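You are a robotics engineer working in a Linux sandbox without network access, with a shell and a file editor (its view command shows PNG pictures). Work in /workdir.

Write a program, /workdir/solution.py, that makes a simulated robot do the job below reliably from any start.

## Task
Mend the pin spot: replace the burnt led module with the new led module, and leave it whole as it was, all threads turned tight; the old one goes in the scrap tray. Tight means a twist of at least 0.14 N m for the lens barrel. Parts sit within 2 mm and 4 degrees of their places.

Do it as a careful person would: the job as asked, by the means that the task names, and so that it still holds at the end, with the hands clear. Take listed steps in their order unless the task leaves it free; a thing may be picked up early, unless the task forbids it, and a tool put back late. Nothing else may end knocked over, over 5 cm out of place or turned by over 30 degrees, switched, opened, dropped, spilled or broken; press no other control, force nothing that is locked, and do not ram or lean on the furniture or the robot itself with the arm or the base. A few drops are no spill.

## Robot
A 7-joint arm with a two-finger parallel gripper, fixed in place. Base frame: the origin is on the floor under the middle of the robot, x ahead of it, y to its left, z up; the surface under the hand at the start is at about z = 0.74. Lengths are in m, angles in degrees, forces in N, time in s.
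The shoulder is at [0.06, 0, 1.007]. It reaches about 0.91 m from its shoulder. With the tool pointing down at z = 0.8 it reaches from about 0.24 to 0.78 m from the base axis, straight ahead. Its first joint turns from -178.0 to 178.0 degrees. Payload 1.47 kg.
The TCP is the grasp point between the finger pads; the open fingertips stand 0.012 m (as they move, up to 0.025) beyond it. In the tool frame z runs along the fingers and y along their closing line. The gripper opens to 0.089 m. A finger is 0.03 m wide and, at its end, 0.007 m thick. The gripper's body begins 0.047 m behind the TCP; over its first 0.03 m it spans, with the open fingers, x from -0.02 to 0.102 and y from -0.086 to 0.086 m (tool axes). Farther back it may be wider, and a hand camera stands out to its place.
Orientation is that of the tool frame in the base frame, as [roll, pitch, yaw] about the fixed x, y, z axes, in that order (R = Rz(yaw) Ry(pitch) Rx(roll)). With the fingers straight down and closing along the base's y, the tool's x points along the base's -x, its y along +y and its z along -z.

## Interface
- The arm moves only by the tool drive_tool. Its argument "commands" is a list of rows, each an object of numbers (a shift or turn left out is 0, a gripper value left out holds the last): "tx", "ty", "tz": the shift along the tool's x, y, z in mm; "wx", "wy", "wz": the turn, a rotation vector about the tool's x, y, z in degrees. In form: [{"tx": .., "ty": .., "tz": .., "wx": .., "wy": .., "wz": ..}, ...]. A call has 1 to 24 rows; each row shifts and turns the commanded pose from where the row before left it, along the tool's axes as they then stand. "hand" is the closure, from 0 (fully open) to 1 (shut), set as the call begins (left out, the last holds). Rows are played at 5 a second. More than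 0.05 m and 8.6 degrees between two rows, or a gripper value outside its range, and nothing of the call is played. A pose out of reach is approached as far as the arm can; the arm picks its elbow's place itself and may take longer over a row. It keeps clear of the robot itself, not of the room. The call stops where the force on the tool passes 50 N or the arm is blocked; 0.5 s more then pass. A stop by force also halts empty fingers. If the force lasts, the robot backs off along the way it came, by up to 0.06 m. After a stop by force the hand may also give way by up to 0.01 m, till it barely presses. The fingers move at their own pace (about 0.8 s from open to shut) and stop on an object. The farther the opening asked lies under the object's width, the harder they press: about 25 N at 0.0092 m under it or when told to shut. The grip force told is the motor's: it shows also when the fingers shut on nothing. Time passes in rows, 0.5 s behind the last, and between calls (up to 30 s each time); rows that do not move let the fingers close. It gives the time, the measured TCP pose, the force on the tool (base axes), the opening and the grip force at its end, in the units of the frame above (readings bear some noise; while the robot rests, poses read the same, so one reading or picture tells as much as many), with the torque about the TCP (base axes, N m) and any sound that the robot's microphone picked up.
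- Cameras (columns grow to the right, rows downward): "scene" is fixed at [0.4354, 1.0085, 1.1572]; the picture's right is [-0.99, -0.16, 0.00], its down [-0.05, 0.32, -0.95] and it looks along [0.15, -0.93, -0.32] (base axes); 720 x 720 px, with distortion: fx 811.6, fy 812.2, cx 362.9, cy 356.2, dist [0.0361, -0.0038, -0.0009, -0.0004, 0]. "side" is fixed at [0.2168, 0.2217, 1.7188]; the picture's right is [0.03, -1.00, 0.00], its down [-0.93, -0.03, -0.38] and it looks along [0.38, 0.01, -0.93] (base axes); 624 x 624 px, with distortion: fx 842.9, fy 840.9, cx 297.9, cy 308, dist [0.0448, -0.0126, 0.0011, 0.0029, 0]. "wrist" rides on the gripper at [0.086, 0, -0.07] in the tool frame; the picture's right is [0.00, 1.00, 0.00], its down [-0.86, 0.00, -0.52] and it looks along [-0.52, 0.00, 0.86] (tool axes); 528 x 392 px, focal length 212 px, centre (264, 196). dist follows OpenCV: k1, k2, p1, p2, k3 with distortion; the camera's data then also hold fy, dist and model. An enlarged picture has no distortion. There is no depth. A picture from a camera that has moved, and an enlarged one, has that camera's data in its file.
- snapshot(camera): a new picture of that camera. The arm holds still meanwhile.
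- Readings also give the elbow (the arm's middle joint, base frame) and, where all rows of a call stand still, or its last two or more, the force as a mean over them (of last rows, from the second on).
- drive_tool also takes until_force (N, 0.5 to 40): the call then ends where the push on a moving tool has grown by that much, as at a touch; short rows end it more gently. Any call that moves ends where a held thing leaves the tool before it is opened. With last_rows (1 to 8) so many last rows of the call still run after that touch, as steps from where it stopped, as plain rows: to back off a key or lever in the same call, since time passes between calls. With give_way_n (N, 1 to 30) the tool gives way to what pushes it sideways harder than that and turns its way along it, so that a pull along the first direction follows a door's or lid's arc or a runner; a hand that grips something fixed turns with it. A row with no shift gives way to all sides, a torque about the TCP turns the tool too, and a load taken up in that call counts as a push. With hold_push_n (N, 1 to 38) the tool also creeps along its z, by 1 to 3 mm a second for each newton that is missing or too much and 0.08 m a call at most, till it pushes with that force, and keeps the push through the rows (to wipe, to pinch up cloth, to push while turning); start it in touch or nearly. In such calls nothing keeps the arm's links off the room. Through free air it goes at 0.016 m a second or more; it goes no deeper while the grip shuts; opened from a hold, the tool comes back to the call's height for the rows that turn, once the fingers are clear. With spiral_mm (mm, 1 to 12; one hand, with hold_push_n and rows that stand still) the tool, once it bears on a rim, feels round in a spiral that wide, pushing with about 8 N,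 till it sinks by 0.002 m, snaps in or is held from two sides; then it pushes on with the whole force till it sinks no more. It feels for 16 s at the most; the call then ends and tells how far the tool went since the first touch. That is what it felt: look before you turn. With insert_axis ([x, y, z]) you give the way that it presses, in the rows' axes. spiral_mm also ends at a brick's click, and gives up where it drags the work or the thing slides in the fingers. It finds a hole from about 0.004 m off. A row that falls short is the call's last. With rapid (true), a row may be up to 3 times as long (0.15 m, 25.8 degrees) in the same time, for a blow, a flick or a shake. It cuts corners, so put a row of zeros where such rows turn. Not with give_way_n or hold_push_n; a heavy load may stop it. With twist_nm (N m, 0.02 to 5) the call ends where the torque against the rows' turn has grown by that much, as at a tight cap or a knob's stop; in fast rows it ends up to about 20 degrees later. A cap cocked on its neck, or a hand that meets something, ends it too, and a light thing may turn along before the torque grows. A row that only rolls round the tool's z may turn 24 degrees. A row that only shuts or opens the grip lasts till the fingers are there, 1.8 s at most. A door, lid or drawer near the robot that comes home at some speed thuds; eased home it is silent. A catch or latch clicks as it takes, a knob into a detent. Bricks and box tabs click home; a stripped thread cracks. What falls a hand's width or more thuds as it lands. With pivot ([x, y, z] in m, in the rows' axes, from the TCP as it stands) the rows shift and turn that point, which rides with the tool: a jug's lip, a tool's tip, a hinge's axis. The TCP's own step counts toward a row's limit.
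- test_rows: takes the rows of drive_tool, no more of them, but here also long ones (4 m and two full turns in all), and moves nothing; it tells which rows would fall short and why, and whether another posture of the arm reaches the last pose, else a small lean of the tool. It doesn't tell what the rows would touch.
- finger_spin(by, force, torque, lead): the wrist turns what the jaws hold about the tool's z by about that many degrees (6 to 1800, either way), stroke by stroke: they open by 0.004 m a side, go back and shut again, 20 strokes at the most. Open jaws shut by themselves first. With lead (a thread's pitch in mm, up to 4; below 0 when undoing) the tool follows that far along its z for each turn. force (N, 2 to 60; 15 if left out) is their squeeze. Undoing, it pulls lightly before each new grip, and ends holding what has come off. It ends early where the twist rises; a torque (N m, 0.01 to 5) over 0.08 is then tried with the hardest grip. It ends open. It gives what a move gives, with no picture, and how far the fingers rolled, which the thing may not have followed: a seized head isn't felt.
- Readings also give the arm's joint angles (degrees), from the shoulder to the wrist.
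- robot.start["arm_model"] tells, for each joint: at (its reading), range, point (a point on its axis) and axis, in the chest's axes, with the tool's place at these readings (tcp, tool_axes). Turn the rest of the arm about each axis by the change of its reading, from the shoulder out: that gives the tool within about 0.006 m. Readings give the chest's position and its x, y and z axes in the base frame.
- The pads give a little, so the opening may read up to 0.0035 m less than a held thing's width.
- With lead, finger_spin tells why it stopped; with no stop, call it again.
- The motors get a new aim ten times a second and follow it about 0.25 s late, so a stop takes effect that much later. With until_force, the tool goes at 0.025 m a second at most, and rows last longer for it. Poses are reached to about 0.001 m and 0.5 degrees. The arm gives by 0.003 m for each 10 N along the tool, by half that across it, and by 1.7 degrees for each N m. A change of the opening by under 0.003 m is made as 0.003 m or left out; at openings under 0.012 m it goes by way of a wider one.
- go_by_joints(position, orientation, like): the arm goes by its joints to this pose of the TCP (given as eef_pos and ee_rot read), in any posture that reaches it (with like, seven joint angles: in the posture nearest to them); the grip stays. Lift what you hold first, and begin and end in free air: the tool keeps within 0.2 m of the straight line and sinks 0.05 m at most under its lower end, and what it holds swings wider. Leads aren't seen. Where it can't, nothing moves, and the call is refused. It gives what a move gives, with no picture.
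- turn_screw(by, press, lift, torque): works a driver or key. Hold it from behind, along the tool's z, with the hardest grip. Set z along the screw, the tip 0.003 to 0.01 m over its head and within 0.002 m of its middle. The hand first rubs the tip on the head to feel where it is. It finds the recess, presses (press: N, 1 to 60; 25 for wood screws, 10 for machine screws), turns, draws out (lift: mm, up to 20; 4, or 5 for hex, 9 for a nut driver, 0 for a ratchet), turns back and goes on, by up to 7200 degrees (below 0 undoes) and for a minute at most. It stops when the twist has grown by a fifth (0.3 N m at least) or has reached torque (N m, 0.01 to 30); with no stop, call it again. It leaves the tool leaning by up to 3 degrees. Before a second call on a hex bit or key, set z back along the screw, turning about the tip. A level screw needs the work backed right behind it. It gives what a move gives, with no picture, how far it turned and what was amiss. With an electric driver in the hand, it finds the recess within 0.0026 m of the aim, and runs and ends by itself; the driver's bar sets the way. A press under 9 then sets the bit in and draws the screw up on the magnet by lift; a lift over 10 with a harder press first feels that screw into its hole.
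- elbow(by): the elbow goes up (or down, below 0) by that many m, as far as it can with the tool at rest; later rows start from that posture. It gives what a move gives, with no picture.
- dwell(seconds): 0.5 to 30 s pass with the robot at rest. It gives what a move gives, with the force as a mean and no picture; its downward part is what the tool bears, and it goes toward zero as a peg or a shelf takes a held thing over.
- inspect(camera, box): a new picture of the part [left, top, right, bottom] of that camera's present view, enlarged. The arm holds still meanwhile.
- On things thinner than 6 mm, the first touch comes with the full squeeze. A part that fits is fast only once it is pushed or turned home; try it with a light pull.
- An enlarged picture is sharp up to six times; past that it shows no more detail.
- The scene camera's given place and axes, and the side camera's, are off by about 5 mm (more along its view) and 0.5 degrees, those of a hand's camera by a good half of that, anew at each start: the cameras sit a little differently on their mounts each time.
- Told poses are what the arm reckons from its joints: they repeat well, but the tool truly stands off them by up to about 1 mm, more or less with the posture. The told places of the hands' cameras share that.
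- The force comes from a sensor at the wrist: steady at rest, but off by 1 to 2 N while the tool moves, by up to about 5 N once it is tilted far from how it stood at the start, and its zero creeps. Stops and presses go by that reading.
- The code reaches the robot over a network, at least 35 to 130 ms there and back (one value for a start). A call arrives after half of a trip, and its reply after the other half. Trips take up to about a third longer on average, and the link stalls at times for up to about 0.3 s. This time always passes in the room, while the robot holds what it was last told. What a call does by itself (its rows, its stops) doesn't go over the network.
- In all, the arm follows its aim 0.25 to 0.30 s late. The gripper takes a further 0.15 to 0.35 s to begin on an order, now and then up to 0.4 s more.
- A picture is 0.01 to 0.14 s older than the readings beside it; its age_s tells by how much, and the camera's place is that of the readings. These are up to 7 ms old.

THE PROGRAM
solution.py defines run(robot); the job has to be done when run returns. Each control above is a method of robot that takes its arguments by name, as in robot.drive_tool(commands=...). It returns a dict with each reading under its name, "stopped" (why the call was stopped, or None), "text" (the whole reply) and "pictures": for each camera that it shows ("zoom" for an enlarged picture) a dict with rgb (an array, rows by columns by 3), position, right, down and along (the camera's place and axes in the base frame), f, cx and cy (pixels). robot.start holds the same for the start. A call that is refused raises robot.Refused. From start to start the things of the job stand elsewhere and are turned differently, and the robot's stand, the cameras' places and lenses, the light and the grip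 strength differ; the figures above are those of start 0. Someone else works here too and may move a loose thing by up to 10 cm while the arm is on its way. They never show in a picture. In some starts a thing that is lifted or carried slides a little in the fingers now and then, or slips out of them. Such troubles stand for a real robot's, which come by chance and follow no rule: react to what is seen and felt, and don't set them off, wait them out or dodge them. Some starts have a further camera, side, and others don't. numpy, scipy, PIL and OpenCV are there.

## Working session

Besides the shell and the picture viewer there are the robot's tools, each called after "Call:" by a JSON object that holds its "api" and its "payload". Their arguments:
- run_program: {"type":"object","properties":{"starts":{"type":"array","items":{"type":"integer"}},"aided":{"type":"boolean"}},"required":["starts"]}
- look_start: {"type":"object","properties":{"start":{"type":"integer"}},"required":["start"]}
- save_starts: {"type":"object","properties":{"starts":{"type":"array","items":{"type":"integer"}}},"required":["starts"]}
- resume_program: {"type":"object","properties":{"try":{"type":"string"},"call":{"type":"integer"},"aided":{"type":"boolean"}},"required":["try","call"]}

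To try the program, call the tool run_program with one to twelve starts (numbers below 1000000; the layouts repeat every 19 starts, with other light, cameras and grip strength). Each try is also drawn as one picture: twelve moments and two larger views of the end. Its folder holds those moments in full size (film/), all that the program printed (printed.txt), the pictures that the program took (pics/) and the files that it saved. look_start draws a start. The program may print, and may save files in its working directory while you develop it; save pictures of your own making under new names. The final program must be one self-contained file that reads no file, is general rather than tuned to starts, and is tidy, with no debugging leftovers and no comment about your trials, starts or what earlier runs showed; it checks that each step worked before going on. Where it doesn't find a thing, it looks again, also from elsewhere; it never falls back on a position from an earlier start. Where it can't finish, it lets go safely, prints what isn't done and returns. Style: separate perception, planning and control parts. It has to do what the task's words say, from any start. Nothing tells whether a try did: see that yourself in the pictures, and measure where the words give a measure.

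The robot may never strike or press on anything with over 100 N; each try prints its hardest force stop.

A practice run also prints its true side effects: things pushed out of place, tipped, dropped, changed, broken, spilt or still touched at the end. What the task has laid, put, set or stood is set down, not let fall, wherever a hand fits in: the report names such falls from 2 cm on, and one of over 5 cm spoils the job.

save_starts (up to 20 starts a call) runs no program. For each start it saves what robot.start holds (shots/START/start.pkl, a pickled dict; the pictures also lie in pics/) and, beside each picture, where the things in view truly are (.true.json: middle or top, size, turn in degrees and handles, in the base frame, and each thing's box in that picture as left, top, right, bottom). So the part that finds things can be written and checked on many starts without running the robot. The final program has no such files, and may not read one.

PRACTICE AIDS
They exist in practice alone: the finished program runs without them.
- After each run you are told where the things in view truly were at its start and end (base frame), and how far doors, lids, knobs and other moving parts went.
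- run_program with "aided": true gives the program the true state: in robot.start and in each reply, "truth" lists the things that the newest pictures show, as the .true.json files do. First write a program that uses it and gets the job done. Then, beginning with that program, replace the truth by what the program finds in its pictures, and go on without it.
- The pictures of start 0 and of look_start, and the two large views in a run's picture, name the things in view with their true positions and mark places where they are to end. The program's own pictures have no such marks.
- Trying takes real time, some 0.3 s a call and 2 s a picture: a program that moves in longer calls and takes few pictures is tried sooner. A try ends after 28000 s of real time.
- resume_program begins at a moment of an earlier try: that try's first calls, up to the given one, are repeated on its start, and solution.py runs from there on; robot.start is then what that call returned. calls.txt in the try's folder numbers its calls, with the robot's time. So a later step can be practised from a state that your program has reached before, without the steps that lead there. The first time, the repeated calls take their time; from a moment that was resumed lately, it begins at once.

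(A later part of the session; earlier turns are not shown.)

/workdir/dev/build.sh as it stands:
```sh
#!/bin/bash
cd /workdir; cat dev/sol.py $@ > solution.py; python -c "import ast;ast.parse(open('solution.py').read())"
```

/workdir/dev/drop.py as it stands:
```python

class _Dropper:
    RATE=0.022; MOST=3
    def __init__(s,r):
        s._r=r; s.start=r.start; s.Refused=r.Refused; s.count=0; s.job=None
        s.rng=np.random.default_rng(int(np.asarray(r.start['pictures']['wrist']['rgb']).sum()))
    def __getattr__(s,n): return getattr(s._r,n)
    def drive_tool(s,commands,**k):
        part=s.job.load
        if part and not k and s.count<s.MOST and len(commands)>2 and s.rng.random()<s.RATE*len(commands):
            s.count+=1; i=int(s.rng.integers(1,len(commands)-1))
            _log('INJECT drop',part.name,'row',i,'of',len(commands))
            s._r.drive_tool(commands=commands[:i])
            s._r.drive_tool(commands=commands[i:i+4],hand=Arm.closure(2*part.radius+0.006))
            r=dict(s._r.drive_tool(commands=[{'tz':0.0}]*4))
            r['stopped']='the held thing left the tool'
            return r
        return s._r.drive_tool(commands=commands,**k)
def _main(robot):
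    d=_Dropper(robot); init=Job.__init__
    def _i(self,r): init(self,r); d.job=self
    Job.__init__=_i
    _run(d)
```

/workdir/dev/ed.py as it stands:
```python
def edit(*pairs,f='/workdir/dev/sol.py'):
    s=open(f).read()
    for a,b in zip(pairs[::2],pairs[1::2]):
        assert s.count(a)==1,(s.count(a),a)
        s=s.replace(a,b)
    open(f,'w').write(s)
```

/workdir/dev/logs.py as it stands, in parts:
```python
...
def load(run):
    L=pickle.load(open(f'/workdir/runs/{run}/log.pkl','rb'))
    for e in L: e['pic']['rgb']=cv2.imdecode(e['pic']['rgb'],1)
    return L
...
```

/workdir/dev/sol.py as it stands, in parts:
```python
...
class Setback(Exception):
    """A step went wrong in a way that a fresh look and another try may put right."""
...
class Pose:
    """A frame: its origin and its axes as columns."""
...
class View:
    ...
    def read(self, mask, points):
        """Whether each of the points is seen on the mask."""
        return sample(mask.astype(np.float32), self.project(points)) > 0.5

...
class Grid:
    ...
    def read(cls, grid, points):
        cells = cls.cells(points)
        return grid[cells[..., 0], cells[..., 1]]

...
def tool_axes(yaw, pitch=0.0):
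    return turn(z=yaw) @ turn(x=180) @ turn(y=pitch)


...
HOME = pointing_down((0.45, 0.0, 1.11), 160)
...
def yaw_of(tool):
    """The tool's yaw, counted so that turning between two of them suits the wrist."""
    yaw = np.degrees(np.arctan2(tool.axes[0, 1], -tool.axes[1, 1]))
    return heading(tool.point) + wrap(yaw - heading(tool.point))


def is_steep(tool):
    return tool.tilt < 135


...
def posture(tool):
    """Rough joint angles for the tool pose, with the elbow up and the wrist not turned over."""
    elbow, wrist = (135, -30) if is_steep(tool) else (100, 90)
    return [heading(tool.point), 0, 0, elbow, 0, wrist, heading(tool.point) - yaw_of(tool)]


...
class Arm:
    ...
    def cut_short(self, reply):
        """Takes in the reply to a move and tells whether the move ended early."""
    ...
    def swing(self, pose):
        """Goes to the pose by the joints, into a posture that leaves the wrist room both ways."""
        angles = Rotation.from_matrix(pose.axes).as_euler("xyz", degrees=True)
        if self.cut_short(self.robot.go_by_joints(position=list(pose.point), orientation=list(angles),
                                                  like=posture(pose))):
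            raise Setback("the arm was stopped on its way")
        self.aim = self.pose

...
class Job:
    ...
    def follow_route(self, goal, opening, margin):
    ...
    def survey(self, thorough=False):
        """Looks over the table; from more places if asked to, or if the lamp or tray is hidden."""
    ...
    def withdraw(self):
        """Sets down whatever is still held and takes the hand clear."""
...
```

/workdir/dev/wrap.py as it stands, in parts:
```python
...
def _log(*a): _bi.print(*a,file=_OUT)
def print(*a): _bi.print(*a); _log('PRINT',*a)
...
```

Call:
{"api": "resume_program", "payload": {"try": "019_start28", "call": 215, "aided": true}}

```text
start 28: the program ran to its end; ended at 562 s after 91 calls; force stops 0; side effects: none; picture: runs/026_start28/film.png
truly, at the start (base frame, m): new led module middle [0.434, 0.062, 0.747], turned -34.0 degrees; reflector cup middle [0.59, 0.25, 0.817], turned -90.0 degrees; mounted lens middle [0.59, 0.25, 0.834], turned -90.0 degrees; lens barrel middle [0.59, 0.25, 0.819], turned -90.0 degrees; burnt led module middle [0.59, 0.25, 0.801], turned -90.0 degrees; scrap top [0.612, -0.014, 0.744], turned -102.0 degrees; pin spot body middle [0.59, 0.25, 0.769], turned -90.0 degrees; pin spot leaflet middle [0.789, 0.34, 0.873], turned -92.0 degrees
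truly, at the end (base frame, m): new led module middle [0.59, 0.25, 0.801], turned -37.0 degrees; reflector cup middle [0.59, 0.25, 0.817], turned -30.0 degrees; mounted lens middle [0.519, 0.39, 0.75], turned -95.0 degrees; lens barrel middle [0.445, 0.255, 0.768], turned 19.0 degrees; burnt led module middle [0.609, -0.02, 0.751], turned -77.0 degrees; scrap top [0.612, -0.014, 0.744], turned -102.0 degrees; scrap tray middle [0.612, -0.014, 0.752], turned -102.0 degrees
done
```

Call:
{"api": "resume_program", "payload": {"try": "019_start29", "call": 243, "aided": true}}

```text
start 29: the program ran to its end; ended at 535 s after 52 calls; force stops 0; side effects: none; picture: runs/027_start29/film.png
truly, at the start (base frame, m): new led module middle [0.444, -0.008, 0.747], turned -1.0 degrees; reflector cup middle [0.59, 0.15, 0.817], turned -90.0 degrees; mounted lens middle [0.59, 0.15, 0.834], turned -90.0 degrees; lens barrel middle [0.59, 0.15, 0.819], turned -90.0 degrees; burnt led module middle [0.59, 0.15, 0.801], turned -90.0 degrees; scrap top [0.579, -0.035, 0.744], turned -18.0 degrees; scrap tray middle [0.579, -0.035, 0.752], turned -18.0 degrees
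truly, at the end (base frame, m): new led module middle [0.59, 0.15, 0.801], turned -5.0 degrees; reflector cup middle [0.59, 0.151, 0.817], turned -69.0 degrees; mounted lens middle [0.59, 0.15, 0.834], turned -14.0 degrees; lens barrel middle [0.446, 0.151, 0.768], turned -97.0 degrees; burnt led module middle [0.575, -0.039, 0.751], turned -130.0 degrees; scrap top [0.579, -0.035, 0.744], turned -18.0 degrees; scrap tray middle [0.579, -0.035, 0.752], turned -18.0 degrees; pin spot body middle [0.59, 0.15, 0.769], turned -90.0 degrees
done
```

Call:
{"api": "resume_program", "payload": {"try": "019_start32", "call": 246, "aided": true}}

```text
start 32: the program ran to its end; ended at 455 s after 22 calls; force stops 0; side effects: ps lens is still touched; picture: runs/028_start32/film.png
truly, at the start (base frame, m): new led module middle [0.704, -0.023, 0.747], turned -83.0 degrees; reflector cup middle [0.64, 0.1, 0.817], turned -90.0 degrees; mounted lens middle [0.64, 0.1, 0.834], turned -90.0 degrees; lens barrel middle [0.64, 0.1, 0.819], turned -90.0 degrees; burnt led module middle [0.64, 0.1, 0.801], turned -90.0 degrees; scrap top [0.542, -0.097, 0.744], turned 90.0 degrees; pin spot body middle [0.64, 0.1, 0.769], turned -90.0 degrees; scrap tray middle [0.542, -0.097, 0.752], turned 90.0 degrees
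truly, at the end (base frame, m): new led module middle [0.64, 0.101, 0.801], turned -81.0 degrees; reflector cup middle [0.64, 0.101, 0.817], turned -85.0 degrees; mounted lens middle [0.45, 0.001, 1.093], turned 179.0 degrees; lens barrel middle [0.49, 0.106, 0.768], turned 48.0 degrees; burnt led module middle [0.54, -0.099, 0.751], turned -27.0 degrees; scrap top [0.542, -0.097, 0.744], turned 90.0 degrees; scrap tray middle [0.542, -0.097, 0.752], turned 90.0 degrees; pin spot body middle [0.64, 0.1, 0.769], turned -90.0 degrees
0, in swing
    if self.cut_short(self.robot.go_by_joints(position=list(pose.point), orientation=list(angles),
                      ~~~~~~~~~~~~~~~~~~~~~~~^^^^^^^^^^^^^^^^^^^^^^^^^^^^^^^^^^^^^^^^^^^^^^^^^^^^^
                                              like=posture(pose))):
                                              ^^^^^^^^^^^^^^^^^^^
  File "solution.py", line 1556, in call
    s.n+=1; r=getattr(s._r,name)(**k)
              ~~~~~~~~~~~~~~~~~~^^^^^
           ~~~~~~~~~~~~^^
Refused: it found no way there; nothing moved
```

```bash
cd /workdir/dev; grep -v "TRUE" ../runs/028_start32/trace.txt | sed -E 's/ F \[[^]]*\] Tz [^ ]* w [^ ]* [^ ]*//' | cut -c1-200 | tail -42 | head -32; grep -h "drag\|rub" ../runs/024_start30/trace.txt ../runs/025_start25/trace.txt | cut -c1-230
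```

```text
         ~~~~~~~~~~~~~~~~~~~~~~~~~~~^^^^^^^^^^^^^^^
  File "solution.py", line 1612, in _main
    else: job.bring(lost,job.insert,job.is_seated)
          ~~~~~~~~~^^^^^^^^^^^^^^^^^^^^^^^^^^^^^^^
  File "solution.py", line 1371, in bring
    self.persist(step, f"move the {part.name}")
    ~~~~~~~~~~~~^^^^^^^^^^^^^^^^^^^^^^^^^^^^^^^
  File "solution.py", line 1351, in persist
    result = step()
  File "solution.py", line 1367, in step
    deliver()
    ~~~~~~~^^
  File "solution.py", line 1299, in insert
    return self.park()
           ~~~~~~~~~^^
  File "solution.py", line 1260, in park
    self.set_down(point, tool, lambda view: view.table_mask(scene.table_colour))
    ~~~~~~~~~~~~~^^^^^^^^^^^^^^^^^^^^^^^^^^^^^^^^^^^^^^^^^^^^^^^^^^^^^^^^^^^^^^^
  File "solution.py", line 1239, in set_down
    view = self.approach(tool, point, 0.09)
  File "solution.py", line 1232, in approach
    self.travel(goal if reachable(goal) else tool.raised(over + 0.06), margin=0.012)
    ~~~~~~~~~~~^^^^^^^^^^^^^^^^^^^^^^^^^^^^^^^^^^^^^^^^^^^^^^^^^^^^^^^^^^^^^^^^^^^^^
  File "solution.py", line 1044, in travel
    arm.swing(HOME)
    ~~~~~~~~~^^^^^^
  File "solution.py", line 930, in swing
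    if self.cut_short(self.robot.go_by_joints(position=list(pose.point), orientation=list(angles),
                      ~~~~~~~~~~~~~~~~~~~~~~~^^^^^^^^^^^^^^^^^^^^^^^^^^^^^^^^^^^^^^^^^^^^^^^^^^^^^
                                              like=posture(pose))):
                                              ^^^^^^^^^^^^^^^^^^^
  File "solution.py", line 1556, in call
18 follow_route<travel<drag 24 {'hand': 1.0} 249.1 [0.6295, -0.0145, 0.8058] [-179.9, -0.1, 138.2] F [-0.2, 0.2, -0.1] Tz 0.0 w 0.0 22.8   J [-5.3, 30.4, 4.3, 103.4, -3.1, 46.5, -137.7]
19 follow_route<travel<drag 1 {'hand': 1.0} 249.9 [0.6298, -0.0146, 0.807] [-179.9, -0.1, 138.3] F [-0.3, 0.1, -0.1] Tz 0.0 w 0.0 22.6   J [-5.3, 30.4, 4.4, 103.3, -3.1, 46.6, -137.8]
20 drag<pick<scrap_burnt_module 8 {'until_force': 2} 251.6 [0.6301, -0.0149, 0.7999] [-179.9, -0.1, 138.3] F [-0.5, 0.3, 0.4] Tz 0.01 w 0.0 21.7 stopped in row 5: the force on the tool changed by as much as was aske  J [-5.4, 31.1
21 drag<pick<scrap_burnt_module 12 {'hold_push_n': 3} 254.6 [0.605, -0.0002, 0.801] [180.0, 0.1, 138.3] F [-0.3, -0.1, 2.9] Tz -0.02 w 0.0 22.7   J [-4.6, 26.7, 5.0, 110.3, -3.4, 43.0, -136.0]
22 drag<pick<scrap_burnt_module 3 {'until_force': 8} 255.8 [0.6042, -0.0, 0.8136] [-179.9, -0.1, 138.3] F [-0.6, 0.2, -0.4] Tz 0.0 w 0.0 22.7   J [-4.7, 25.4, 5.2, 110.0, -3.2, 44.9, -136.1]
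45 follow_route<travel<drag 6 {'hand': 1.0} 518.4 [0.7547, 0.1523, 0.8415] [-179.7, 15.0, 141.8] F [0.1, 1.0, -0.3] Tz -0.06 w 0.0 19.7   J [24.5, 50.6, -14.2, 67.2, -1.7, 54.5, -124.7]
46 drag<pick 24 {'until_force': 2} 523.9 [0.7547, 0.1523, 0.7945] [-179.8, 15.0, 141.7] F [0.0, 1.1, 0.3] Tz -0.06 w 0.0 19.3   J [24.0, 54.3, -13.5, 68.6, -2.0, 49.4, -123.7]
47 drag<pick 12 {'until_force': 2} 525.9 [0.755, 0.1526, 0.7858] [-179.8, 15.0, 141.7] F [-0.2, 1.2, 0.8] Tz -0.06 w 0.0 18.0 stopped in row 7: the force on the tool changed by as much as was aske  J [23.9, 55.1, -13.3, 68.5, -2.1
48 drag<pick 12 {'hold_push_n': 3} 529.1 [0.7274, 0.1499, 0.7836] [179.9, 13.9, 141.5] F [3.1, -1.4, 5.2] Tz -0.11 w 0.0 19.6   J [24.7, 49.3, -12.9, 79.2, -2.3, 44.2, -123.0]
49 drag<pick 4 {'until_force': 8} 530.6 [0.7251, 0.1518, 0.7956] [-179.6, 14.8, 142.0] F [-0.1, 0.9, 0.0] Tz -0.06 w 0.0 19.4   J [25.7, 47.8, -13.4, 80.0, -3.5, 44.9, -122.4]
```

```bash
cd /workdir/dev; grep "^[0-9]* \|FIT" ../runs/028_start32/trace.txt | sed -E 's/ F \[[^]]*\] Tz [^ ]* w [^ ]* [^ ]*//' | cut -c1-200 | tail -14; python - <<'E'
import pickle
print(pickle.load(open('/workdir/shots/0/start.pkl','rb'))['arm_model']['range'])
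E
```

```text
    ~~~~~~~~~^^^^^^
  File "solution.py", line 930, in swing
    if self.cut_short(self.robot.go_by_joints(position=list(pose.point), orientation=list(angles),
                      ~~~~~~~~~~~~~~~~~~~~~~~^^^^^^^^^^^^^^^^^^^^^^^^^^^^^^^^^^^^^^^^^^^^^^^^^^^^^
                                              like=posture(pose))):
                                              ^^^^^^^^^^^^^^^^^^^
  File "solution.py", line 1556, in call
    s.n+=1; r=getattr(s._r,name)(**k)
              ~~~~~~~~~~~~~~~~~~^^^^^
           ~~~~~~~~~~~~^^
[[-175.0, 175.0], [-116.0, 118.0], [-175.0, 175.0], [-3.0, 181.0], [-175.0, 175.0], [-95.0, 178.0], [-175.0, 175.0]]
```

```bash
cd /workdir/dev; grep -E "^[0-9]+ |FIT" ../runs/028_start32/trace.txt | sed -E 's/ F \[[^]]*\] Tz [^ ]* w [^ ]* [^ ]*//' | cut -c1-200 | tail -12
```

```text
6 follow_route<travel<survey 7 {'hand': 0.0} 420.8 [0.5694, 0.2406, 1.0896] [179.9, -0.2, 175.3]   J [31.2, 18.8, -7.9, 72.8, 2.7, 88.7, -151.7]
8 follow_route<travel<survey 10 {'hand': 0.0} 424.6 [0.4506, -0.0007, 1.1103] [-180.0, 0.0, 160.2]   J [22.8, -17.5, -18.8, 110.2, -5.5, 86.4, -155.0]
10 follow_route<travel<survey 10 {'hand': 0.0} 427.4 [0.5695, 0.2397, 1.0891] [-179.7, -0.1, 175.4]   J [31.3, 18.9, -7.9, 72.7, 2.4, 88.9, -151.6]
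12 follow_route<travel<look_at 11 {'hand': 0.0} 431.4 [0.6971, -0.0033, 0.8602] [180.0, 0.0, 149.7]   J [11.6, 39.6, -16.6, 80.0, 11.9, 62.1, -156.7]
14 follow_route<travel<look_at 24 {'hand': 0.0} 437.0 [0.6962, -0.0025, 0.8602] [-179.9, 0.0, 29.8]   J [25.7, 44.6, -37.6, 79.3, 28.1, 65.6, -45.3]
15 follow_route<travel<look_at 1 {'hand': 0.0} 437.9 [0.6964, -0.0025, 0.8605] [-179.9, 0.0, 29.9]   J [25.7, 44.5, -37.6, 79.3, 28.1, 65.6, -45.4]
   FIT 0 examine<search<locate LENS_SHAPE q 0.88 [ 0.6932 -0.0009  0.7603] tilt 179.6 off [-3.1  1.7 20.3] rel [ -2.   -2.8 100.2]
17 follow_route<travel<pick 21 {'hand': 0.33} 445.0 [0.6936, -0.0013, 0.7866] [179.8, -0.2, -70.0]   J [34.4, 56.8, -50.4, 81.7, 45.9, 63.3, 45.9]
18 pick 5 {'until_force': 5} 446.6 [0.6928, -0.0013, 0.7662] [179.8, -0.2, -70.0]   J [33.7, 58.4, -49.0, 81.9, 46.8, 61.3, 45.5]
19 pick 1 {'hand': 0.73} 448.2 [0.693, -0.0008, 0.7667] [179.8, -0.4, -70.0]   J [33.9, 58.4, -49.1, 81.9, 46.7, 61.3, 45.7]
20 pick 4 {'until_force': 6} 449.6 [0.6929, -0.0006, 0.7785] [179.8, -0.4, -70.0]   J [35.0, 58.1, -51.2, 81.9, 47.4, 63.0, 45.4]
21 follow_route<travel<approach 20  454.4 [0.4496, 0.0005, 1.1095] [179.7, 0.1, -35.0]   J [114.3, 29.3, -131.1, 109.4, 21.4, 91.0, 14.6]
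```

```bash
cd /workdir/dev; cat > elb.py <<'E'

def _main(robot):
    job=Job(robot); arm=job.arm; arm.swing(HOME); job.survey()
    for p,yaw in (((0.69,0,0.80),-70),((0.45,0,1.11),-35),((0.45,0,1.11),-150),((0.45,0.3,0.8),-100),((0.4,-0.2,0.8),140),((0.62,0.25,0.86),175)):
        job.follow_route(Pose(p,tool_axes(yaw)),None,0.02); a=arm.pose
        for k in range(2):
            r=robot.elbow(by=0.2); arm.read(r); _log('ELB',r['elbow'],arm.pose.point-a.point,r['text'][-200:].replace('\n','|') if k==0 and yaw==-70 else '')
    job.withdraw()
E
./build.sh dev/wrap.py dev/elb.py
```

```text
(no output)
```

Call:
{"api": "run_program", "payload": {"starts": [32], "aided": true}}

```text
start 32: the program ran to its end; ended at 66 s after 31 calls; force stops 0; side effects: none; picture: runs/029_start32/film.png
truly, at the start (base frame, m): new led module middle [0.704, -0.023, 0.747], turned -83.0 degrees; reflector cup middle [0.64, 0.1, 0.817], turned -90.0 degrees; mounted lens middle [0.64, 0.1, 0.834], turned -90.0 degrees; lens barrel middle [0.64, 0.1, 0.819], turned -90.0 degrees; burnt led module middle [0.64, 0.1, 0.801], turned -90.0 degrees; scrap top [0.542, -0.097, 0.744], turned 90.0 degrees; pin spot body middle [0.64, 0.1, 0.769], turned -90.0 degrees; scrap tray middle [0.542, -0.097, 0.752], turned 90.0 degrees
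truly, at the end (base frame, m): new led module middle [0.704, -0.023, 0.747], turned -83.0 degrees; reflector cup middle [0.64, 0.1, 0.817], turned -90.0 degrees; mounted lens middle [0.64, 0.1, 0.834], turned -90.0 degrees; lens barrel middle [0.64, 0.1, 0.819], turned -90.0 degrees; burnt led module middle [0.64, 0.1, 0.801], turned -90.0 degrees; scrap top [0.542, -0.097, 0.744], turned 90.0 degrees; scrap tray middle [0.542, -0.097, 0.752], turned 90.0 degrees; pin spot body middle [0.64, 0.1, 0.769], turned -90.0 degrees
```

```bash
cd /workdir/dev; grep -E "^[0-9]+ |ELB|Err|Refu" $(ls -d ../runs/*_start32 | tail -1)/trace.txt | sed -E 's/ F \[[^]]*\] Tz [^ ]* w [^ ]* [^ ]*//' | cut -c1-260 | tail -42
```

```text
1  0  1.1 [0.4501, -0.0011, 1.1104] [179.6, 0.1, 159.7]   J [15.8, -17.2, -13.3, 110.5, -3.6, 86.0, -156.4]
2 follow_route<travel<survey 2 {'hand': 0.0} 2.1 [0.45, 0.0012, 1.11] [-179.5, -0.2, 160.3]   J [16.0, -16.7, -12.9, 110.1, -4.1, 86.6, -156.4]
4 follow_route<travel<survey 7 {'hand': 0.0} 4.5 [0.5689, 0.2418, 1.0886] [-179.9, -0.1, 175.4]   J [26.3, 18.7, -1.1, 72.9, 0.3, 88.6, -150.2]
6 follow_route 24  11.2 [0.6271, 0.1252, 0.9491] [-180.0, 0.3, 57.7]   J [28.7, 23.4, -19.9, 90.5, 8.2, 67.7, -50.4]
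7 follow_route 24  16.6 [0.6843, 0.0087, 0.8104] [179.7, 0.0, -60.3]   J [27.4, 46.0, -35.9, 85.4, 29.5, 58.6, 44.5]
8 follow_route 3  17.9 [0.689, -0.0008, 0.7982] [179.9, -0.1, -70.1]   J [26.8, 48.3, -36.8, 84.4, 31.6, 58.0, 52.4]
9  0 {'by': 0.2} 19.1 [0.6893, -0.0004, 0.7997] [179.9, -0.2, -70.1]  ['out of reach, approached as far as the arm can: row 1'] J [17.2, 44.0, -22.7, 85.1, 18.8, 54.8, 59.3]
ELB [0.294, 0.051, 1.1839] [0.0003 0.0004 0.0015] 54.8, 59.3]|elbow: [0.294, 0.051, 1.1839]|out of reach, approached as far as the arm can: row 1|chest position: [-0.0001, 0.0002, 1.007]|chest axes: [[1.0, 0.0, 0.0], [0.0, 1.0, 0.0], [0.0, 0.0, 1.0]]
10  0 {'by': 0.2} 20.2 [0.6889, -0.0002, 0.7985] [179.8, -0.2, -70.1]  ['out of reach, approached as far as the arm can: row 1'] J [7.7, 42.1, -10.0, 85.5, 8.0, 53.2, 65.5]
ELB [0.2941, 0.0219, 1.1901] [-0.0001  0.0006  0.0003] 
11 follow_route 17  24.2 [0.4492, 0.0011, 1.1111] [179.8, -0.2, -35.2]   J [10.3, -16.8, -8.2, 110.3, -2.7, 86.3, 37.8]
12  0 {'by': 0.2} 25.2 [0.4493, 0.0012, 1.1105] [179.7, -0.1, -35.2]  ['out of reach, approached as far as the arm can: row 1'] J [10.3, -16.7, -8.2, 110.3, -2.7, 86.3, 37.8]
ELB [0.027, -0.014, 1.3031] [ 0.0001  0.0001 -0.0006] 
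13  0 {'by': 0.2} 26.1 [0.4493, 0.0012, 1.1106] [179.7, -0.1, -35.2]  ['out of reach, approached as far as the arm can: row 1'] J [10.3, -16.7, -8.2, 110.4, -2.7, 86.3, 37.8]
ELB [0.027, -0.014, 1.3031] [ 0.0001  0.0001 -0.0005] 
14 follow_route 24  31.6 [0.4498, 0.0012, 1.1104] [179.9, -0.3, -150.0]   J [-5.2, -16.3, 4.5, 110.1, 1.2, 86.5, 149.1]
15 follow_route 1  32.4 [0.4498, 0.0011, 1.1104] [179.9, -0.3, -150.0]   J [-5.2, -16.3, 4.5, 110.1, 1.2, 86.5, 149.0]
16  0 {'by': 0.2} 33.4 [0.4498, 0.0011, 1.1104] [179.9, -0.3, -149.9]  ['out of reach, approached as far as the arm can: row 1'] J [-5.2, -16.3, 4.5, 110.1, 1.2, 86.5, 149.0]
ELB [0.028, 0.0071, 1.303] [0. 0. 0.] 
17  0 {'by': 0.2} 34.3 [0.4498, 0.0011, 1.1104] [179.9, -0.3, -149.9]  ['out of reach, approached as far as the arm can: row 1'] J [-5.2, -16.3, 4.5, 110.1, 1.2, 86.5, 149.0]
ELB [0.028, 0.0071, 1.303] [0. 0. 0.] 
18 follow_route 11  37.4 [0.4491, 0.3005, 0.7995] [-179.9, -0.3, -100.0]   J [16.2, 20.1, 21.9, 122.9, -12.2, 39.1, 146.5]
19  0 {'by': 0.2} 38.3 [0.4492, 0.3002, 0.7996] [-179.9, -0.3, -100.1]  ['out of reach, approached as far as the arm can: row 1'] J [16.2, 20.1, 21.9, 122.9, -12.2, 39.1, 146.5]
ELB [0.195, 0.0601, 1.2651] [ 0.0001 -0.0003  0.0001] 
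20  0 {'by': 0.2} 39.2 [0.4492, 0.3002, 0.7996] [-179.9, -0.3, -100.1]  ['out of reach, approached as far as the arm can: row 1'] J [16.2, 20.1, 21.9, 122.9, -12.2, 39.1, 146.5]
ELB [0.195, 0.0601, 1.2651] [ 0.0001 -0.0003  0.0001] 
21 follow_route 24  44.7 [0.4255, 0.0497, 0.7997] [-179.9, -0.1, 20.0]   J [-15.8, -0.5, 23.5, 149.6, 0.6, 30.8, -12.8]
22 follow_route 24  50.2 [0.4009, -0.1995, 0.7996] [179.7, -0.1, 140.1]   J [-31.6, 3.8, 1.2, 144.2, 0.4, 32.0, -170.9]
23 follow_route 1  51.0 [0.4008, -0.1995, 0.7995] [179.8, 0.0, 140.0]   J [-31.6, 3.8, 1.2, 144.2, 0.3, 32.0, -170.7]
24  0 {'by': 0.2} 52.0 [0.4008, -0.1995, 0.7995] [179.8, 0.0, 140.0]  ['out of reach, approached as far as the arm can: row 1'] J [-31.6, 3.8, 1.2, 144.2, 0.3, 32.0, -170.7]
ELB [0.1219, -0.0371, 1.2962] [0. 0. 0.] 
25  0 {'by': 0.2} 52.9 [0.4008, -0.1995, 0.7995] [179.8, 0.0, 140.0]  ['out of reach, approached as far as the arm can: row 1'] J [-31.6, 3.8, 1.2, 144.2, 0.3, 32.0, -170.7]
ELB [0.1219, -0.0371, 1.2962] [0. 0. 0.] 
26 follow_route 18  57.2 [0.62, 0.251, 0.8588] [-179.8, 0.0, 175.2]   J [5.4, 36.2, 24.3, 87.8, -16.6, 59.6, -141.1]
27  0 {'by': 0.2} 58.4 [0.6207, 0.2506, 0.8594] [-179.8, 0.1, 175.1]  ['out of reach, approached as far as the arm can: row 1'] J [18.1, 34.0, 7.7, 88.1, -5.3, 58.3, -147.8]
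ELB [0.2548, 0.071, 1.2211] [ 0.0007 -0.0004  0.0006] 
28  0 {'by': 0.2} 59.3 [0.6207, 0.2509, 0.8592] [-179.8, 0.1, 175.1]  ['out of reach, approached as far as the arm can: row 1'] J [18.1, 34.1, 7.7, 88.0, -5.3, 58.3, -147.8]
ELB [0.2548, 0.071, 1.2211] [ 0.0007 -0.0001  0.0004] 
29 withdraw 1 {'hand': 0.0} 60.1 [0.6207, 0.2509, 0.8592] [-179.8, 0.1, 175.1]   J [18.1, 34.1, 7.7, 88.0, -5.3, 58.3, -147.8]
30 withdraw 8 {'until_force': 8} 62.4 [0.6202, 0.2507, 0.8992] [-179.8, 0.1, 175.1]   J [17.8, 31.5, 8.3, 85.3, -5.1, 63.5, -148.0]
31 follow_route<travel<withdraw 12 {'hand': 0.0} 65.5 [0.4497, 0.0, 1.1095] [180.0, 0.1, 160.1]   J [2.7, -16.7, -2.2, 110.7, -0.6, 85.9, -159.4]
```

```bash
cd /workdir/dev; python - <<'E'
from ed import edit
edit('''    @property
    def twisted(self):
        """Whether the arm has strayed so far from its unfolded posture that it loses reach."""
        return abs(self.joints[2]) > 50 or abs(self.joints[4]) > 90

''','',
'''        """Goes to the pose by the joints, into a posture that leaves the wrist room both ways."""
        angles = Rotation.from_matrix(pose.axes).as_euler("xyz", degrees=True)
        if self.cut_short(self.robot.go_by_joints(position=list(pose.point), orientation=list(angles),
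                                                  like=posture(pose))):
            raise Setback("the arm was stopped on its way")
        self.aim = self.pose
''','''        """Goes to the pose by the joints, if it can, so that the wrist has room both ways."""
        angles = Rotation.from_matrix(pose.axes).as_euler("xyz", degrees=True)
        try:
            self.cut_short(self.robot.go_by_joints(position=list(pose.point), orientation=list(angles),
                                                   like=posture(pose)))
        except self.robot.Refused:
            return
        self.aim = self.pose

    def raise_elbow(self):
        """Brings the elbow back up if it has drifted to the side, where the arm loses reach."""
        for _ in range(8):
            if abs(self.joints[2]) > 35:
                self.read(self.robot.elbow(by=0.2))
''',
'''        elif arm.twisted and not is_steep(goal):
            self.follow_route(Pose(HOME.point, tool_axes(0.5 * yaw_of(arm.aim))), None, 0.03)
            arm.swing(HOME)
        self.follow_route(goal, opening, margin)
''','''        self.follow_route(goal, opening, margin)
        if not (self.load or is_steep(goal)):
            arm.raise_elbow()
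''')
E
./build.sh dev/wrap.py dev/resume.py
```

```text
(no output)
```

Call:
{"api": "resume_program", "payload": {"try": "019_start32", "call": 246, "aided": true}}

```text
start 32: the program ran to its end; ended at 583 s after 90 calls; force stops 0; side effects: none; picture: runs/030_start32/film.png
truly, at the start (base frame, m): new led module middle [0.704, -0.023, 0.747], turned -83.0 degrees; reflector cup middle [0.64, 0.1, 0.817], turned -90.0 degrees; mounted lens middle [0.64, 0.1, 0.834], turned -90.0 degrees; lens barrel middle [0.64, 0.1, 0.819], turned -90.0 degrees; burnt led module middle [0.64, 0.1, 0.801], turned -90.0 degrees; scrap top [0.542, -0.097, 0.744], turned 90.0 degrees; pin spot body middle [0.64, 0.1, 0.769], turned -90.0 degrees; scrap tray middle [0.542, -0.097, 0.752], turned 90.0 degrees
truly, at the end (base frame, m): new led module middle [0.64, 0.101, 0.801], turned -81.0 degrees; reflector cup middle [0.64, 0.101, 0.817], turned -85.0 degrees; mounted lens middle [0.64, 0.1, 0.834], turned 127.0 degrees; lens barrel middle [0.49, 0.106, 0.768], turned 48.0 degrees; burnt led module middle [0.54, -0.099, 0.751], turned -27.0 degrees; scrap top [0.542, -0.097, 0.744], turned 90.0 degrees; scrap tray middle [0.542, -0.097, 0.752], turned 90.0 degrees; pin spot body middle [0.64, 0.1, 0.769], turned -90.0 degrees
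done
```

```bash
cd /workdir/dev; ./build.sh dev/wrap.py dev/drop.py; cp sol.py sol_v2.py
```

```text
(no output)
```

Call:
{"api": "run_program", "payload": {"starts": [33,34,35,36,37,38,39,40,41,42,43,44], "aided": true}}

```text
start 33: the program ran to its end; ended at 533 s after 242 calls; force stops 0; side effects: none; picture: runs/031_start33/film.png
truly, at the start (base frame, m): new led module middle [0.443, -0.032, 0.747], turned 29.0 degrees; reflector cup middle [0.59, 0.1, 0.817], turned -90.0 degrees; mounted lens middle [0.59, 0.1, 0.834], turned -90.0 degrees; lens barrel middle [0.59, 0.1, 0.819], turned -90.0 degrees; burnt led module middle [0.59, 0.1, 0.801], turned -90.0 degrees; scrap top [0.616, -0.062, 0.744], turned 156.0 degrees; pin spot body middle [0.59, 0.1, 0.769], turned -90.0 degrees
truly, at the end (base frame, m): new led module middle [0.443, -0.032, 0.747], turned 29.0 degrees; reflector cup middle [0.59, 0.1, 0.817], turned -90.0 degrees; mounted lens middle [0.59, 0.1, 0.834], turned -90.0 degrees; lens barrel middle [0.59, 0.1, 0.825], turned -87.0 degrees; burnt led module middle [0.59, 0.1, 0.801], turned -90.0 degrees; scrap top [0.616, -0.062, 0.744], turned 156.0 degrees; pin spot body middle [0.59, 0.1, 0.769], turned -90.0 degrees; scrap tray middle [0.616, -0.062, 0.752], turned 156.0 degrees
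Trying again: the part slipped out of the fingers.
Stopped: the lens barrel is nowhere to be seen. Not done: take the pin spot apart; put the burnt led module in the scrap tray; fit the new led module, the cup, the lens and the barrel; screw the lens barrel tight; see that the burnt led module is still in the tray.

start 34: the program ran to its end; ended at 612 s after 371 calls; force stops 0; side effects: none; picture: runs/031_start34/film.png
truly, at the start (base frame, m): new led module middle [0.433, -0.003, 0.747], turned -19.0 degrees; reflector cup middle [0.59, 0.15, 0.817], turned -90.0 degrees; mounted lens middle [0.59, 0.15, 0.834], turned -90.0 degrees; lens barrel middle [0.59, 0.15, 0.819], turned -90.0 degrees; burnt led module middle [0.59, 0.15, 0.801], turned -90.0 degrees; scrap top [0.612, -0.109, 0.744], turned -117.0 degrees; pin spot body middle [0.59, 0.15, 0.769], turned -90.0 degrees; scrap tray middle [0.612, -0.109, 0.752], turned -117.0 degrees
truly, at the end (base frame, m): new led module middle [0.59, 0.15, 0.801], turned -22.0 degrees; reflector cup middle [0.59, 0.151, 0.817], turned 127.0 degrees; mounted lens middle [0.59, 0.15, 0.834], turned -100.0 degrees; lens barrel middle [0.59, 0.15, 0.819], turned -90.0 degrees; burnt led module middle [0.614, -0.115, 0.751], turned -94.0 degrees; scrap top [0.612, -0.109, 0.744], turned -117.0 degrees; pin spot body middle [0.59, 0.15, 0.769], turned -90.0 degrees; scrap tray middle [0.612, -0.109, 0.752], turned -117.0 degrees
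Trying again: the part slipped out of the fingers.
Trying again: the part slipped out of the fingers.
Trying again: the part slipped out of the fingers.
The pin spot is mended and the burnt led module is in the scrap tray.

start 35: the program ran to its end; ended at 770 s after 453 calls; force stops 0; side effects: none; picture: runs/031_start35/film.png
truly, at the start (base frame, m): new led module middle [0.669, 0.111, 0.747], turned -100.0 degrees; reflector cup middle [0.59, 0.25, 0.817], turned -90.0 degrees; mounted lens middle [0.59, 0.25, 0.834], turned -90.0 degrees; lens barrel middle [0.59, 0.25, 0.819], turned -90.0 degrees; burnt led module middle [0.59, 0.25, 0.801], turned -90.0 degrees; scrap top [0.528, 0.117, 0.744], turned 1.0 degrees; pin spot body middle [0.59, 0.25, 0.769], turned -90.0 degrees; scrap tray middle [0.528, 0.117, 0.752], turned 1.0 degrees
truly, at the end (base frame, m): new led module middle [0.59, 0.251, 0.801], turned -95.0 degrees; reflector cup middle [0.59, 0.251, 0.817], turned -90.0 degrees; mounted lens middle [0.59, 0.251, 0.834], turned -90.0 degrees; lens barrel middle [0.59, 0.25, 0.819], turned 20.0 degrees; burnt led module middle [0.525, 0.115, 0.751], turned 127.0 degrees; scrap top [0.528, 0.115, 0.744], turned 0.0 degrees; scrap tray middle [0.528, 0.115, 0.752], turned 0.0 degrees
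Trying again: the part slipped out of the fingers.
Trying again: the part slipped out of the fingers.
Trying again: the burnt led module had to be drawn clear first.
Trying again: the burnt led module had to be drawn clear first.
Trying again: the burnt led module had to be drawn clear first.
Trying again: the burnt led module had to be drawn clear first.
Trying again: the burnt led module had to be drawn clear first.
Trying again: the part slipped out of the fingers.
The pin spot is mended and the burnt led module is in the scrap tray.

start 36: the program ran to its end; ended at 736 s after 422 calls; force stops 0; side effects: none; picture: runs/031_start36/film.png
truly, at the start (base frame, m): new led module middle [0.534, 0.147, 0.747], turned 143.0 degrees; reflector cup middle [0.64, 0.25, 0.817], turned -90.0 degrees; mounted lens middle [0.64, 0.25, 0.834], turned -90.0 degrees; lens barrel middle [0.64, 0.25, 0.819], turned -90.0 degrees; burnt led module middle [0.64, 0.25, 0.801], turned -90.0 degrees; scrap top [0.659, 0.056, 0.744], turned 153.0 degrees
truly, at the end (base frame, m): new led module middle [0.64, 0.251, 0.801], turned 139.0 degrees; reflector cup middle [0.64, 0.251, 0.817], turned -91.0 degrees; mounted lens middle [0.64, 0.251, 0.834], turned -100.0 degrees; lens barrel middle [0.64, 0.25, 0.819], turned -173.0 degrees; burnt led module middle [0.661, 0.054, 0.751], turned -138.0 degrees; scrap top [0.659, 0.056, 0.744], turned 153.0 degrees; scrap tray middle [0.659, 0.056, 0.752], turned 153.0 degrees
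Trying again: the part slipped out of the fingers.
Trying again: the part slipped out of the fingers.
Trying again: the part slipped out of the fingers.
Trying again: the lens barrel had to be drawn clear first.
Trying again: the part slipped out of the fingers.
The pin spot is mended and the burnt led module is in the scrap tray.

start 37: the program ran to its end; ended at 843 s after 463 calls; force stops 0; side effects: none; picture: runs/031_start37/film.png
truly, at the start (base frame, m): new led module middle [0.695, 0.184, 0.747], turned -40.0 degrees; reflector cup middle [0.64, 0.3, 0.817], turned -90.0 degrees; mounted lens middle [0.64, 0.3, 0.834], turned -90.0 degrees; lens barrel middle [0.64, 0.3, 0.819], turned -90.0 degrees; burnt led module middle [0.64, 0.3, 0.801], turned -90.0 degrees; scrap top [0.686, 0.032, 0.744], turned -108.0 degrees
truly, at the end (base frame, m): new led module middle [0.64, 0.3, 0.801], turned -38.0 degrees; reflector cup middle [0.639, 0.3, 0.817], turned -71.0 degrees; mounted lens middle [0.639, 0.301, 0.834], turned -120.0 degrees; lens barrel middle [0.64, 0.3, 0.819], turned -90.0 degrees; burnt led module middle [0.685, 0.029, 0.751], turned -83.0 degrees; scrap top [0.686, 0.032, 0.744], turned -108.0 degrees; scrap tray middle [0.686, 0.032, 0.752], turned -108.0 degrees
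Trying again: the part slipped out of the fingers.
Trying again: the part slipped out of the fingers.
Trying again: the burnt led module had to be drawn clear first.
Trying again: the fingers met something on their way to the burnt led module.
Trying again: the part slipped out of the fingers.
The pin spot is mended and the burnt led module is in the scrap tray.

start 38: the program ran to its end; ended at 838 s after 439 calls; force stops 0; side effects: none; picture: runs/031_start38/film.png
truly, at the start (base frame, m): new led module middle [0.529, 0.096, 0.747], turned -49.0 degrees; reflector cup middle [0.59, 0.3, 0.817], turned -90.0 degrees; mounted lens middle [0.59, 0.3, 0.834], turned -90.0 degrees; lens barrel middle [0.59, 0.3, 0.819], turned -90.0 degrees; burnt led module middle [0.59, 0.3, 0.801], turned -90.0 degrees; scrap top [0.658, 0.006, 0.744], turned -106.0 degrees; scrap tray middle [0.658, 0.006, 0.752], turned -106.0 degrees
truly, at the end (base frame, m): new led module middle [0.59, 0.301, 0.801], turned -46.0 degrees; reflector cup middle [0.59, 0.301, 0.817], turned -86.0 degrees; mounted lens middle [0.589, 0.302, 0.834], turned -83.0 degrees; lens barrel middle [0.59, 0.3, 0.819], turned 34.0 degrees; burnt led module middle [0.66, 0.006, 0.751], turned -89.0 degrees; scrap top [0.658, 0.006, 0.744], turned -106.0 degrees; scrap tray middle [0.658, 0.006, 0.752], turned -106.0 degrees
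Trying again: the part slipped out of the fingers.
Trying again: the lens barrel had to be drawn clear first.
Trying again: the lens barrel had to be drawn clear first.
Trying again: the lens barrel had to be drawn clear first.
Trying again: the lens barrel had to be drawn clear first.
Trying again: the part slipped out of the fingers.
The pin spot is mended and the burnt led module is in the scrap tray.

start 39: the program ran to its end; ended at 722 s after 423 calls; force stops 0; side effects: none; picture: runs/031_start39/film.png
truly, at the start (base frame, m): new led module middle [0.583, -0.032, 0.747], turned 159.0 degrees; reflector cup middle [0.64, 0.15, 0.817], turned -90.0 degrees; mounted lens middle [0.64, 0.15, 0.834], turned -90.0 degrees; lens barrel middle [0.64, 0.15, 0.819], turned -90.0 degrees; burnt led module middle [0.64, 0.15, 0.801], turned -90.0 degrees; scrap top [0.709, -0.035, 0.744], turned -96.0 degrees; pin spot body middle [0.64, 0.15, 0.769], turned -90.0 degrees
truly, at the end (base frame, m): new led module middle [0.64, 0.151, 0.801], turned 3.0 degrees; reflector cup middle [0.64, 0.15, 0.817], turned 30.0 degrees; mounted lens middle [0.64, 0.15, 0.834], turned -90.0 degrees; lens barrel middle [0.64, 0.15, 0.819], turned -88.0 degrees; burnt led module middle [0.709, -0.04, 0.751], turned -78.0 degrees; scrap top [0.709, -0.035, 0.744], turned -96.0 degrees; pin spot body middle [0.64, 0.15, 0.769], turned -90.0 degrees; scrap tray middle [0.709, -0.035, 0.752], turned -96.0 degrees
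Trying again: the part slipped out of the fingers.
Trying again: the new led module had to be drawn clear first.
Trying again: the part slipped out of the fingers.
Trying again: the part slipped out of the fingers.
The pin spot is mended and the burnt led module is in the scrap tray.

start 40: the program ran to its end; ended at 480 s after 297 calls; force stops 0; side effects: none; picture: runs/031_start40/film.png
truly, at the start (base frame, m): new led module middle [0.508, -0.077, 0.747], turned 150.0 degrees; reflector cup middle [0.64, 0.15, 0.817], turned -90.0 degrees; mounted lens middle [0.64, 0.15, 0.834], turned -90.0 degrees; lens barrel middle [0.64, 0.15, 0.819], turned -90.0 degrees; burnt led module middle [0.64, 0.15, 0.801], turned -90.0 degrees; scrap top [0.639, -0.045, 0.744], turned -93.0 degrees; scrap tray middle [0.639, -0.045, 0.752], turned -93.0 degrees
truly, at the end (base frame, m): new led module middle [0.64, 0.15, 0.801], turned 154.0 degrees; reflector cup middle [0.64, 0.15, 0.817], turned -90.0 degrees; mounted lens middle [0.64, 0.15, 0.834], turned -146.0 degrees; lens barrel middle [0.64, 0.15, 0.819], turned -91.0 degrees; burnt led module middle [0.64, -0.049, 0.751], turned -80.0 degrees; scrap top [0.639, -0.045, 0.744], turned -93.0 degrees; scrap tray middle [0.639, -0.045, 0.752], turned -93.0 degrees; pin spot body middle [0.64, 0.15, 0.769], turned -90.0 degrees
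Trying again: the part slipped out of the fingers.
The pin spot is mended and the burnt led module is in the scrap tray.

start 41: the program ran to its end; ended at 600 s after 356 calls; force stops 0; side effects: none; picture: runs/031_start41/film.png
truly, at the start (base frame, m): new led module middle [0.459, 0.063, 0.747], turned 155.0 degrees; reflector cup middle [0.64, 0.2, 0.817], turned -90.0 degrees; mounted lens middle [0.64, 0.2, 0.834], turned -90.0 degrees; lens barrel middle [0.64, 0.2, 0.819], turned -90.0 degrees; burnt led module middle [0.64, 0.2, 0.801], turned -90.0 degrees; scrap top [0.632, -0.043, 0.744], turned -171.0 degrees; pin spot body middle [0.64, 0.2, 0.769], turned -90.0 degrees; scrap tray middle [0.632, -0.043, 0.752], turned -171.0 degrees
truly, at the end (base frame, m): new led module middle [0.64, 0.201, 0.801], turned 155.0 degrees; reflector cup middle [0.64, 0.2, 0.817], turned 104.0 degrees; mounted lens middle [0.641, 0.2, 0.834], turned -116.0 degrees; lens barrel middle [0.64, 0.2, 0.819], turned -89.0 degrees; burnt led module middle [0.63, -0.049, 0.751], turned -104.0 degrees; scrap top [0.632, -0.043, 0.744], turned -171.0 degrees; scrap tray middle [0.632, -0.043, 0.752], turned -171.0 degrees; pin spot body middle [0.64, 0.2, 0.769], turned -90.0 degrees
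Trying again: the part slipped out of the fingers.
Trying again: the part slipped out of the fingers.
Trying again: the part slipped out of the fingers.
The pin spot is mended and the burnt led module is in the scrap tray.

start 42: the program ran to its end; ended at 542 s after 320 calls; force stops 0; side effects: none; picture: runs/031_start42/film.png
truly, at the start (base frame, m): new led module middle [0.653, -0.012, 0.747], turned -17.0 degrees; reflector cup middle [0.69, 0.25, 0.817], turned -90.0 degrees; mounted lens middle [0.69, 0.25, 0.834], turned -90.0 degrees; lens barrel middle [0.69, 0.25, 0.819], turned -90.0 degrees; burnt led module middle [0.69, 0.25, 0.801], turned -90.0 degrees; scrap top [0.729, 0.094, 0.744], turned 25.0 degrees
truly, at the end (base frame, m): new led module middle [0.69, 0.251, 0.801], turned -24.0 degrees; reflector cup middle [0.69, 0.25, 0.817], turned -105.0 degrees; mounted lens middle [0.691, 0.251, 0.834], turned -90.0 degrees; lens barrel middle [0.69, 0.25, 0.819], turned -16.0 degrees; burnt led module middle [0.73, 0.094, 0.751], turned -82.0 degrees; scrap top [0.729, 0.094, 0.744], turned 25.0 degrees
Trying again: the part slipped out of the fingers.
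Trying again: the part slipped out of the fingers.
Trying again: the part slipped out of the fingers.
The pin spot is mended and the burnt led module is in the scrap tray.

start 43: the program ran to its end; ended at 532 s after 310 calls; force stops 0; side effects: none; picture: runs/031_start43/film.png
truly, at the start (base frame, m): new led module middle [0.574, 0.075, 0.747], turned -130.0 degrees; reflector cup middle [0.69, 0.25, 0.817], turned -90.0 degrees; mounted lens middle [0.69, 0.25, 0.834], turned -90.0 degrees; lens barrel middle [0.69, 0.25, 0.819], turned -90.0 degrees; burnt led module middle [0.69, 0.25, 0.801], turned -90.0 degrees; scrap top [0.701, 0.091, 0.744], turned -73.0 degrees; scrap tray middle [0.701, 0.091, 0.752], turned -73.0 degrees
truly, at the end (base frame, m): new led module middle [0.69, 0.25, 0.801], turned -136.0 degrees; reflector cup middle [0.69, 0.25, 0.817], turned -91.0 degrees; mounted lens middle [0.69, 0.251, 0.834], turned -88.0 degrees; lens barrel middle [0.69, 0.25, 0.819], turned 17.0 degrees; burnt led module middle [0.702, 0.091, 0.751], turned 176.0 degrees; scrap top [0.701, 0.091, 0.744], turned -73.0 degrees
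Trying again: the part slipped out of the fingers.
Trying again: the part slipped out of the fingers.
Trying again: the part slipped out of the fingers.
The pin spot is mended and the burnt led module is in the scrap tray.

start 44: the program ran to its end; ended at 709 s after 410 calls; force stops 0; side effects: none; picture: runs/031_start44/film.png
truly, at the start (base frame, m): new led module middle [0.533, 0.09, 0.747], turned -78.0 degrees; reflector cup middle [0.64, 0.25, 0.817], turned -90.0 degrees; mounted lens middle [0.64, 0.25, 0.834], turned -90.0 degrees; lens barrel middle [0.64, 0.25, 0.819], turned -90.0 degrees; burnt led module middle [0.64, 0.25, 0.801], turned -90.0 degrees; scrap top [0.632, -0.018, 0.744], turned -92.0 degrees; pin spot body middle [0.64, 0.25, 0.769], turned -90.0 degrees; scrap tray middle [0.632, -0.018, 0.752], turned -92.0 degrees
truly, at the end (base frame, m): new led module middle [0.64, 0.251, 0.801], turned -33.0 degrees; reflector cup middle [0.64, 0.251, 0.817], turned -90.0 degrees; mounted lens middle [0.641, 0.251, 0.834], turned -89.0 degrees; lens barrel middle [0.64, 0.25, 0.819], turned -89.0 degrees; burnt led module middle [0.63, -0.018, 0.751], turned -23.0 degrees; scrap top [0.632, -0.018, 0.744], turned -92.0 degrees; scrap tray middle [0.632, -0.018, 0.752], turned -92.0 degrees
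Trying again: the part slipped out of the fingers.
Trying again: the part slipped out of the fingers.
Trying again: the part slipped out of the fingers.
Trying again: the part slipped out of the fingers.
The pin spot is mended and the burnt led module is in the scrap tray.
```

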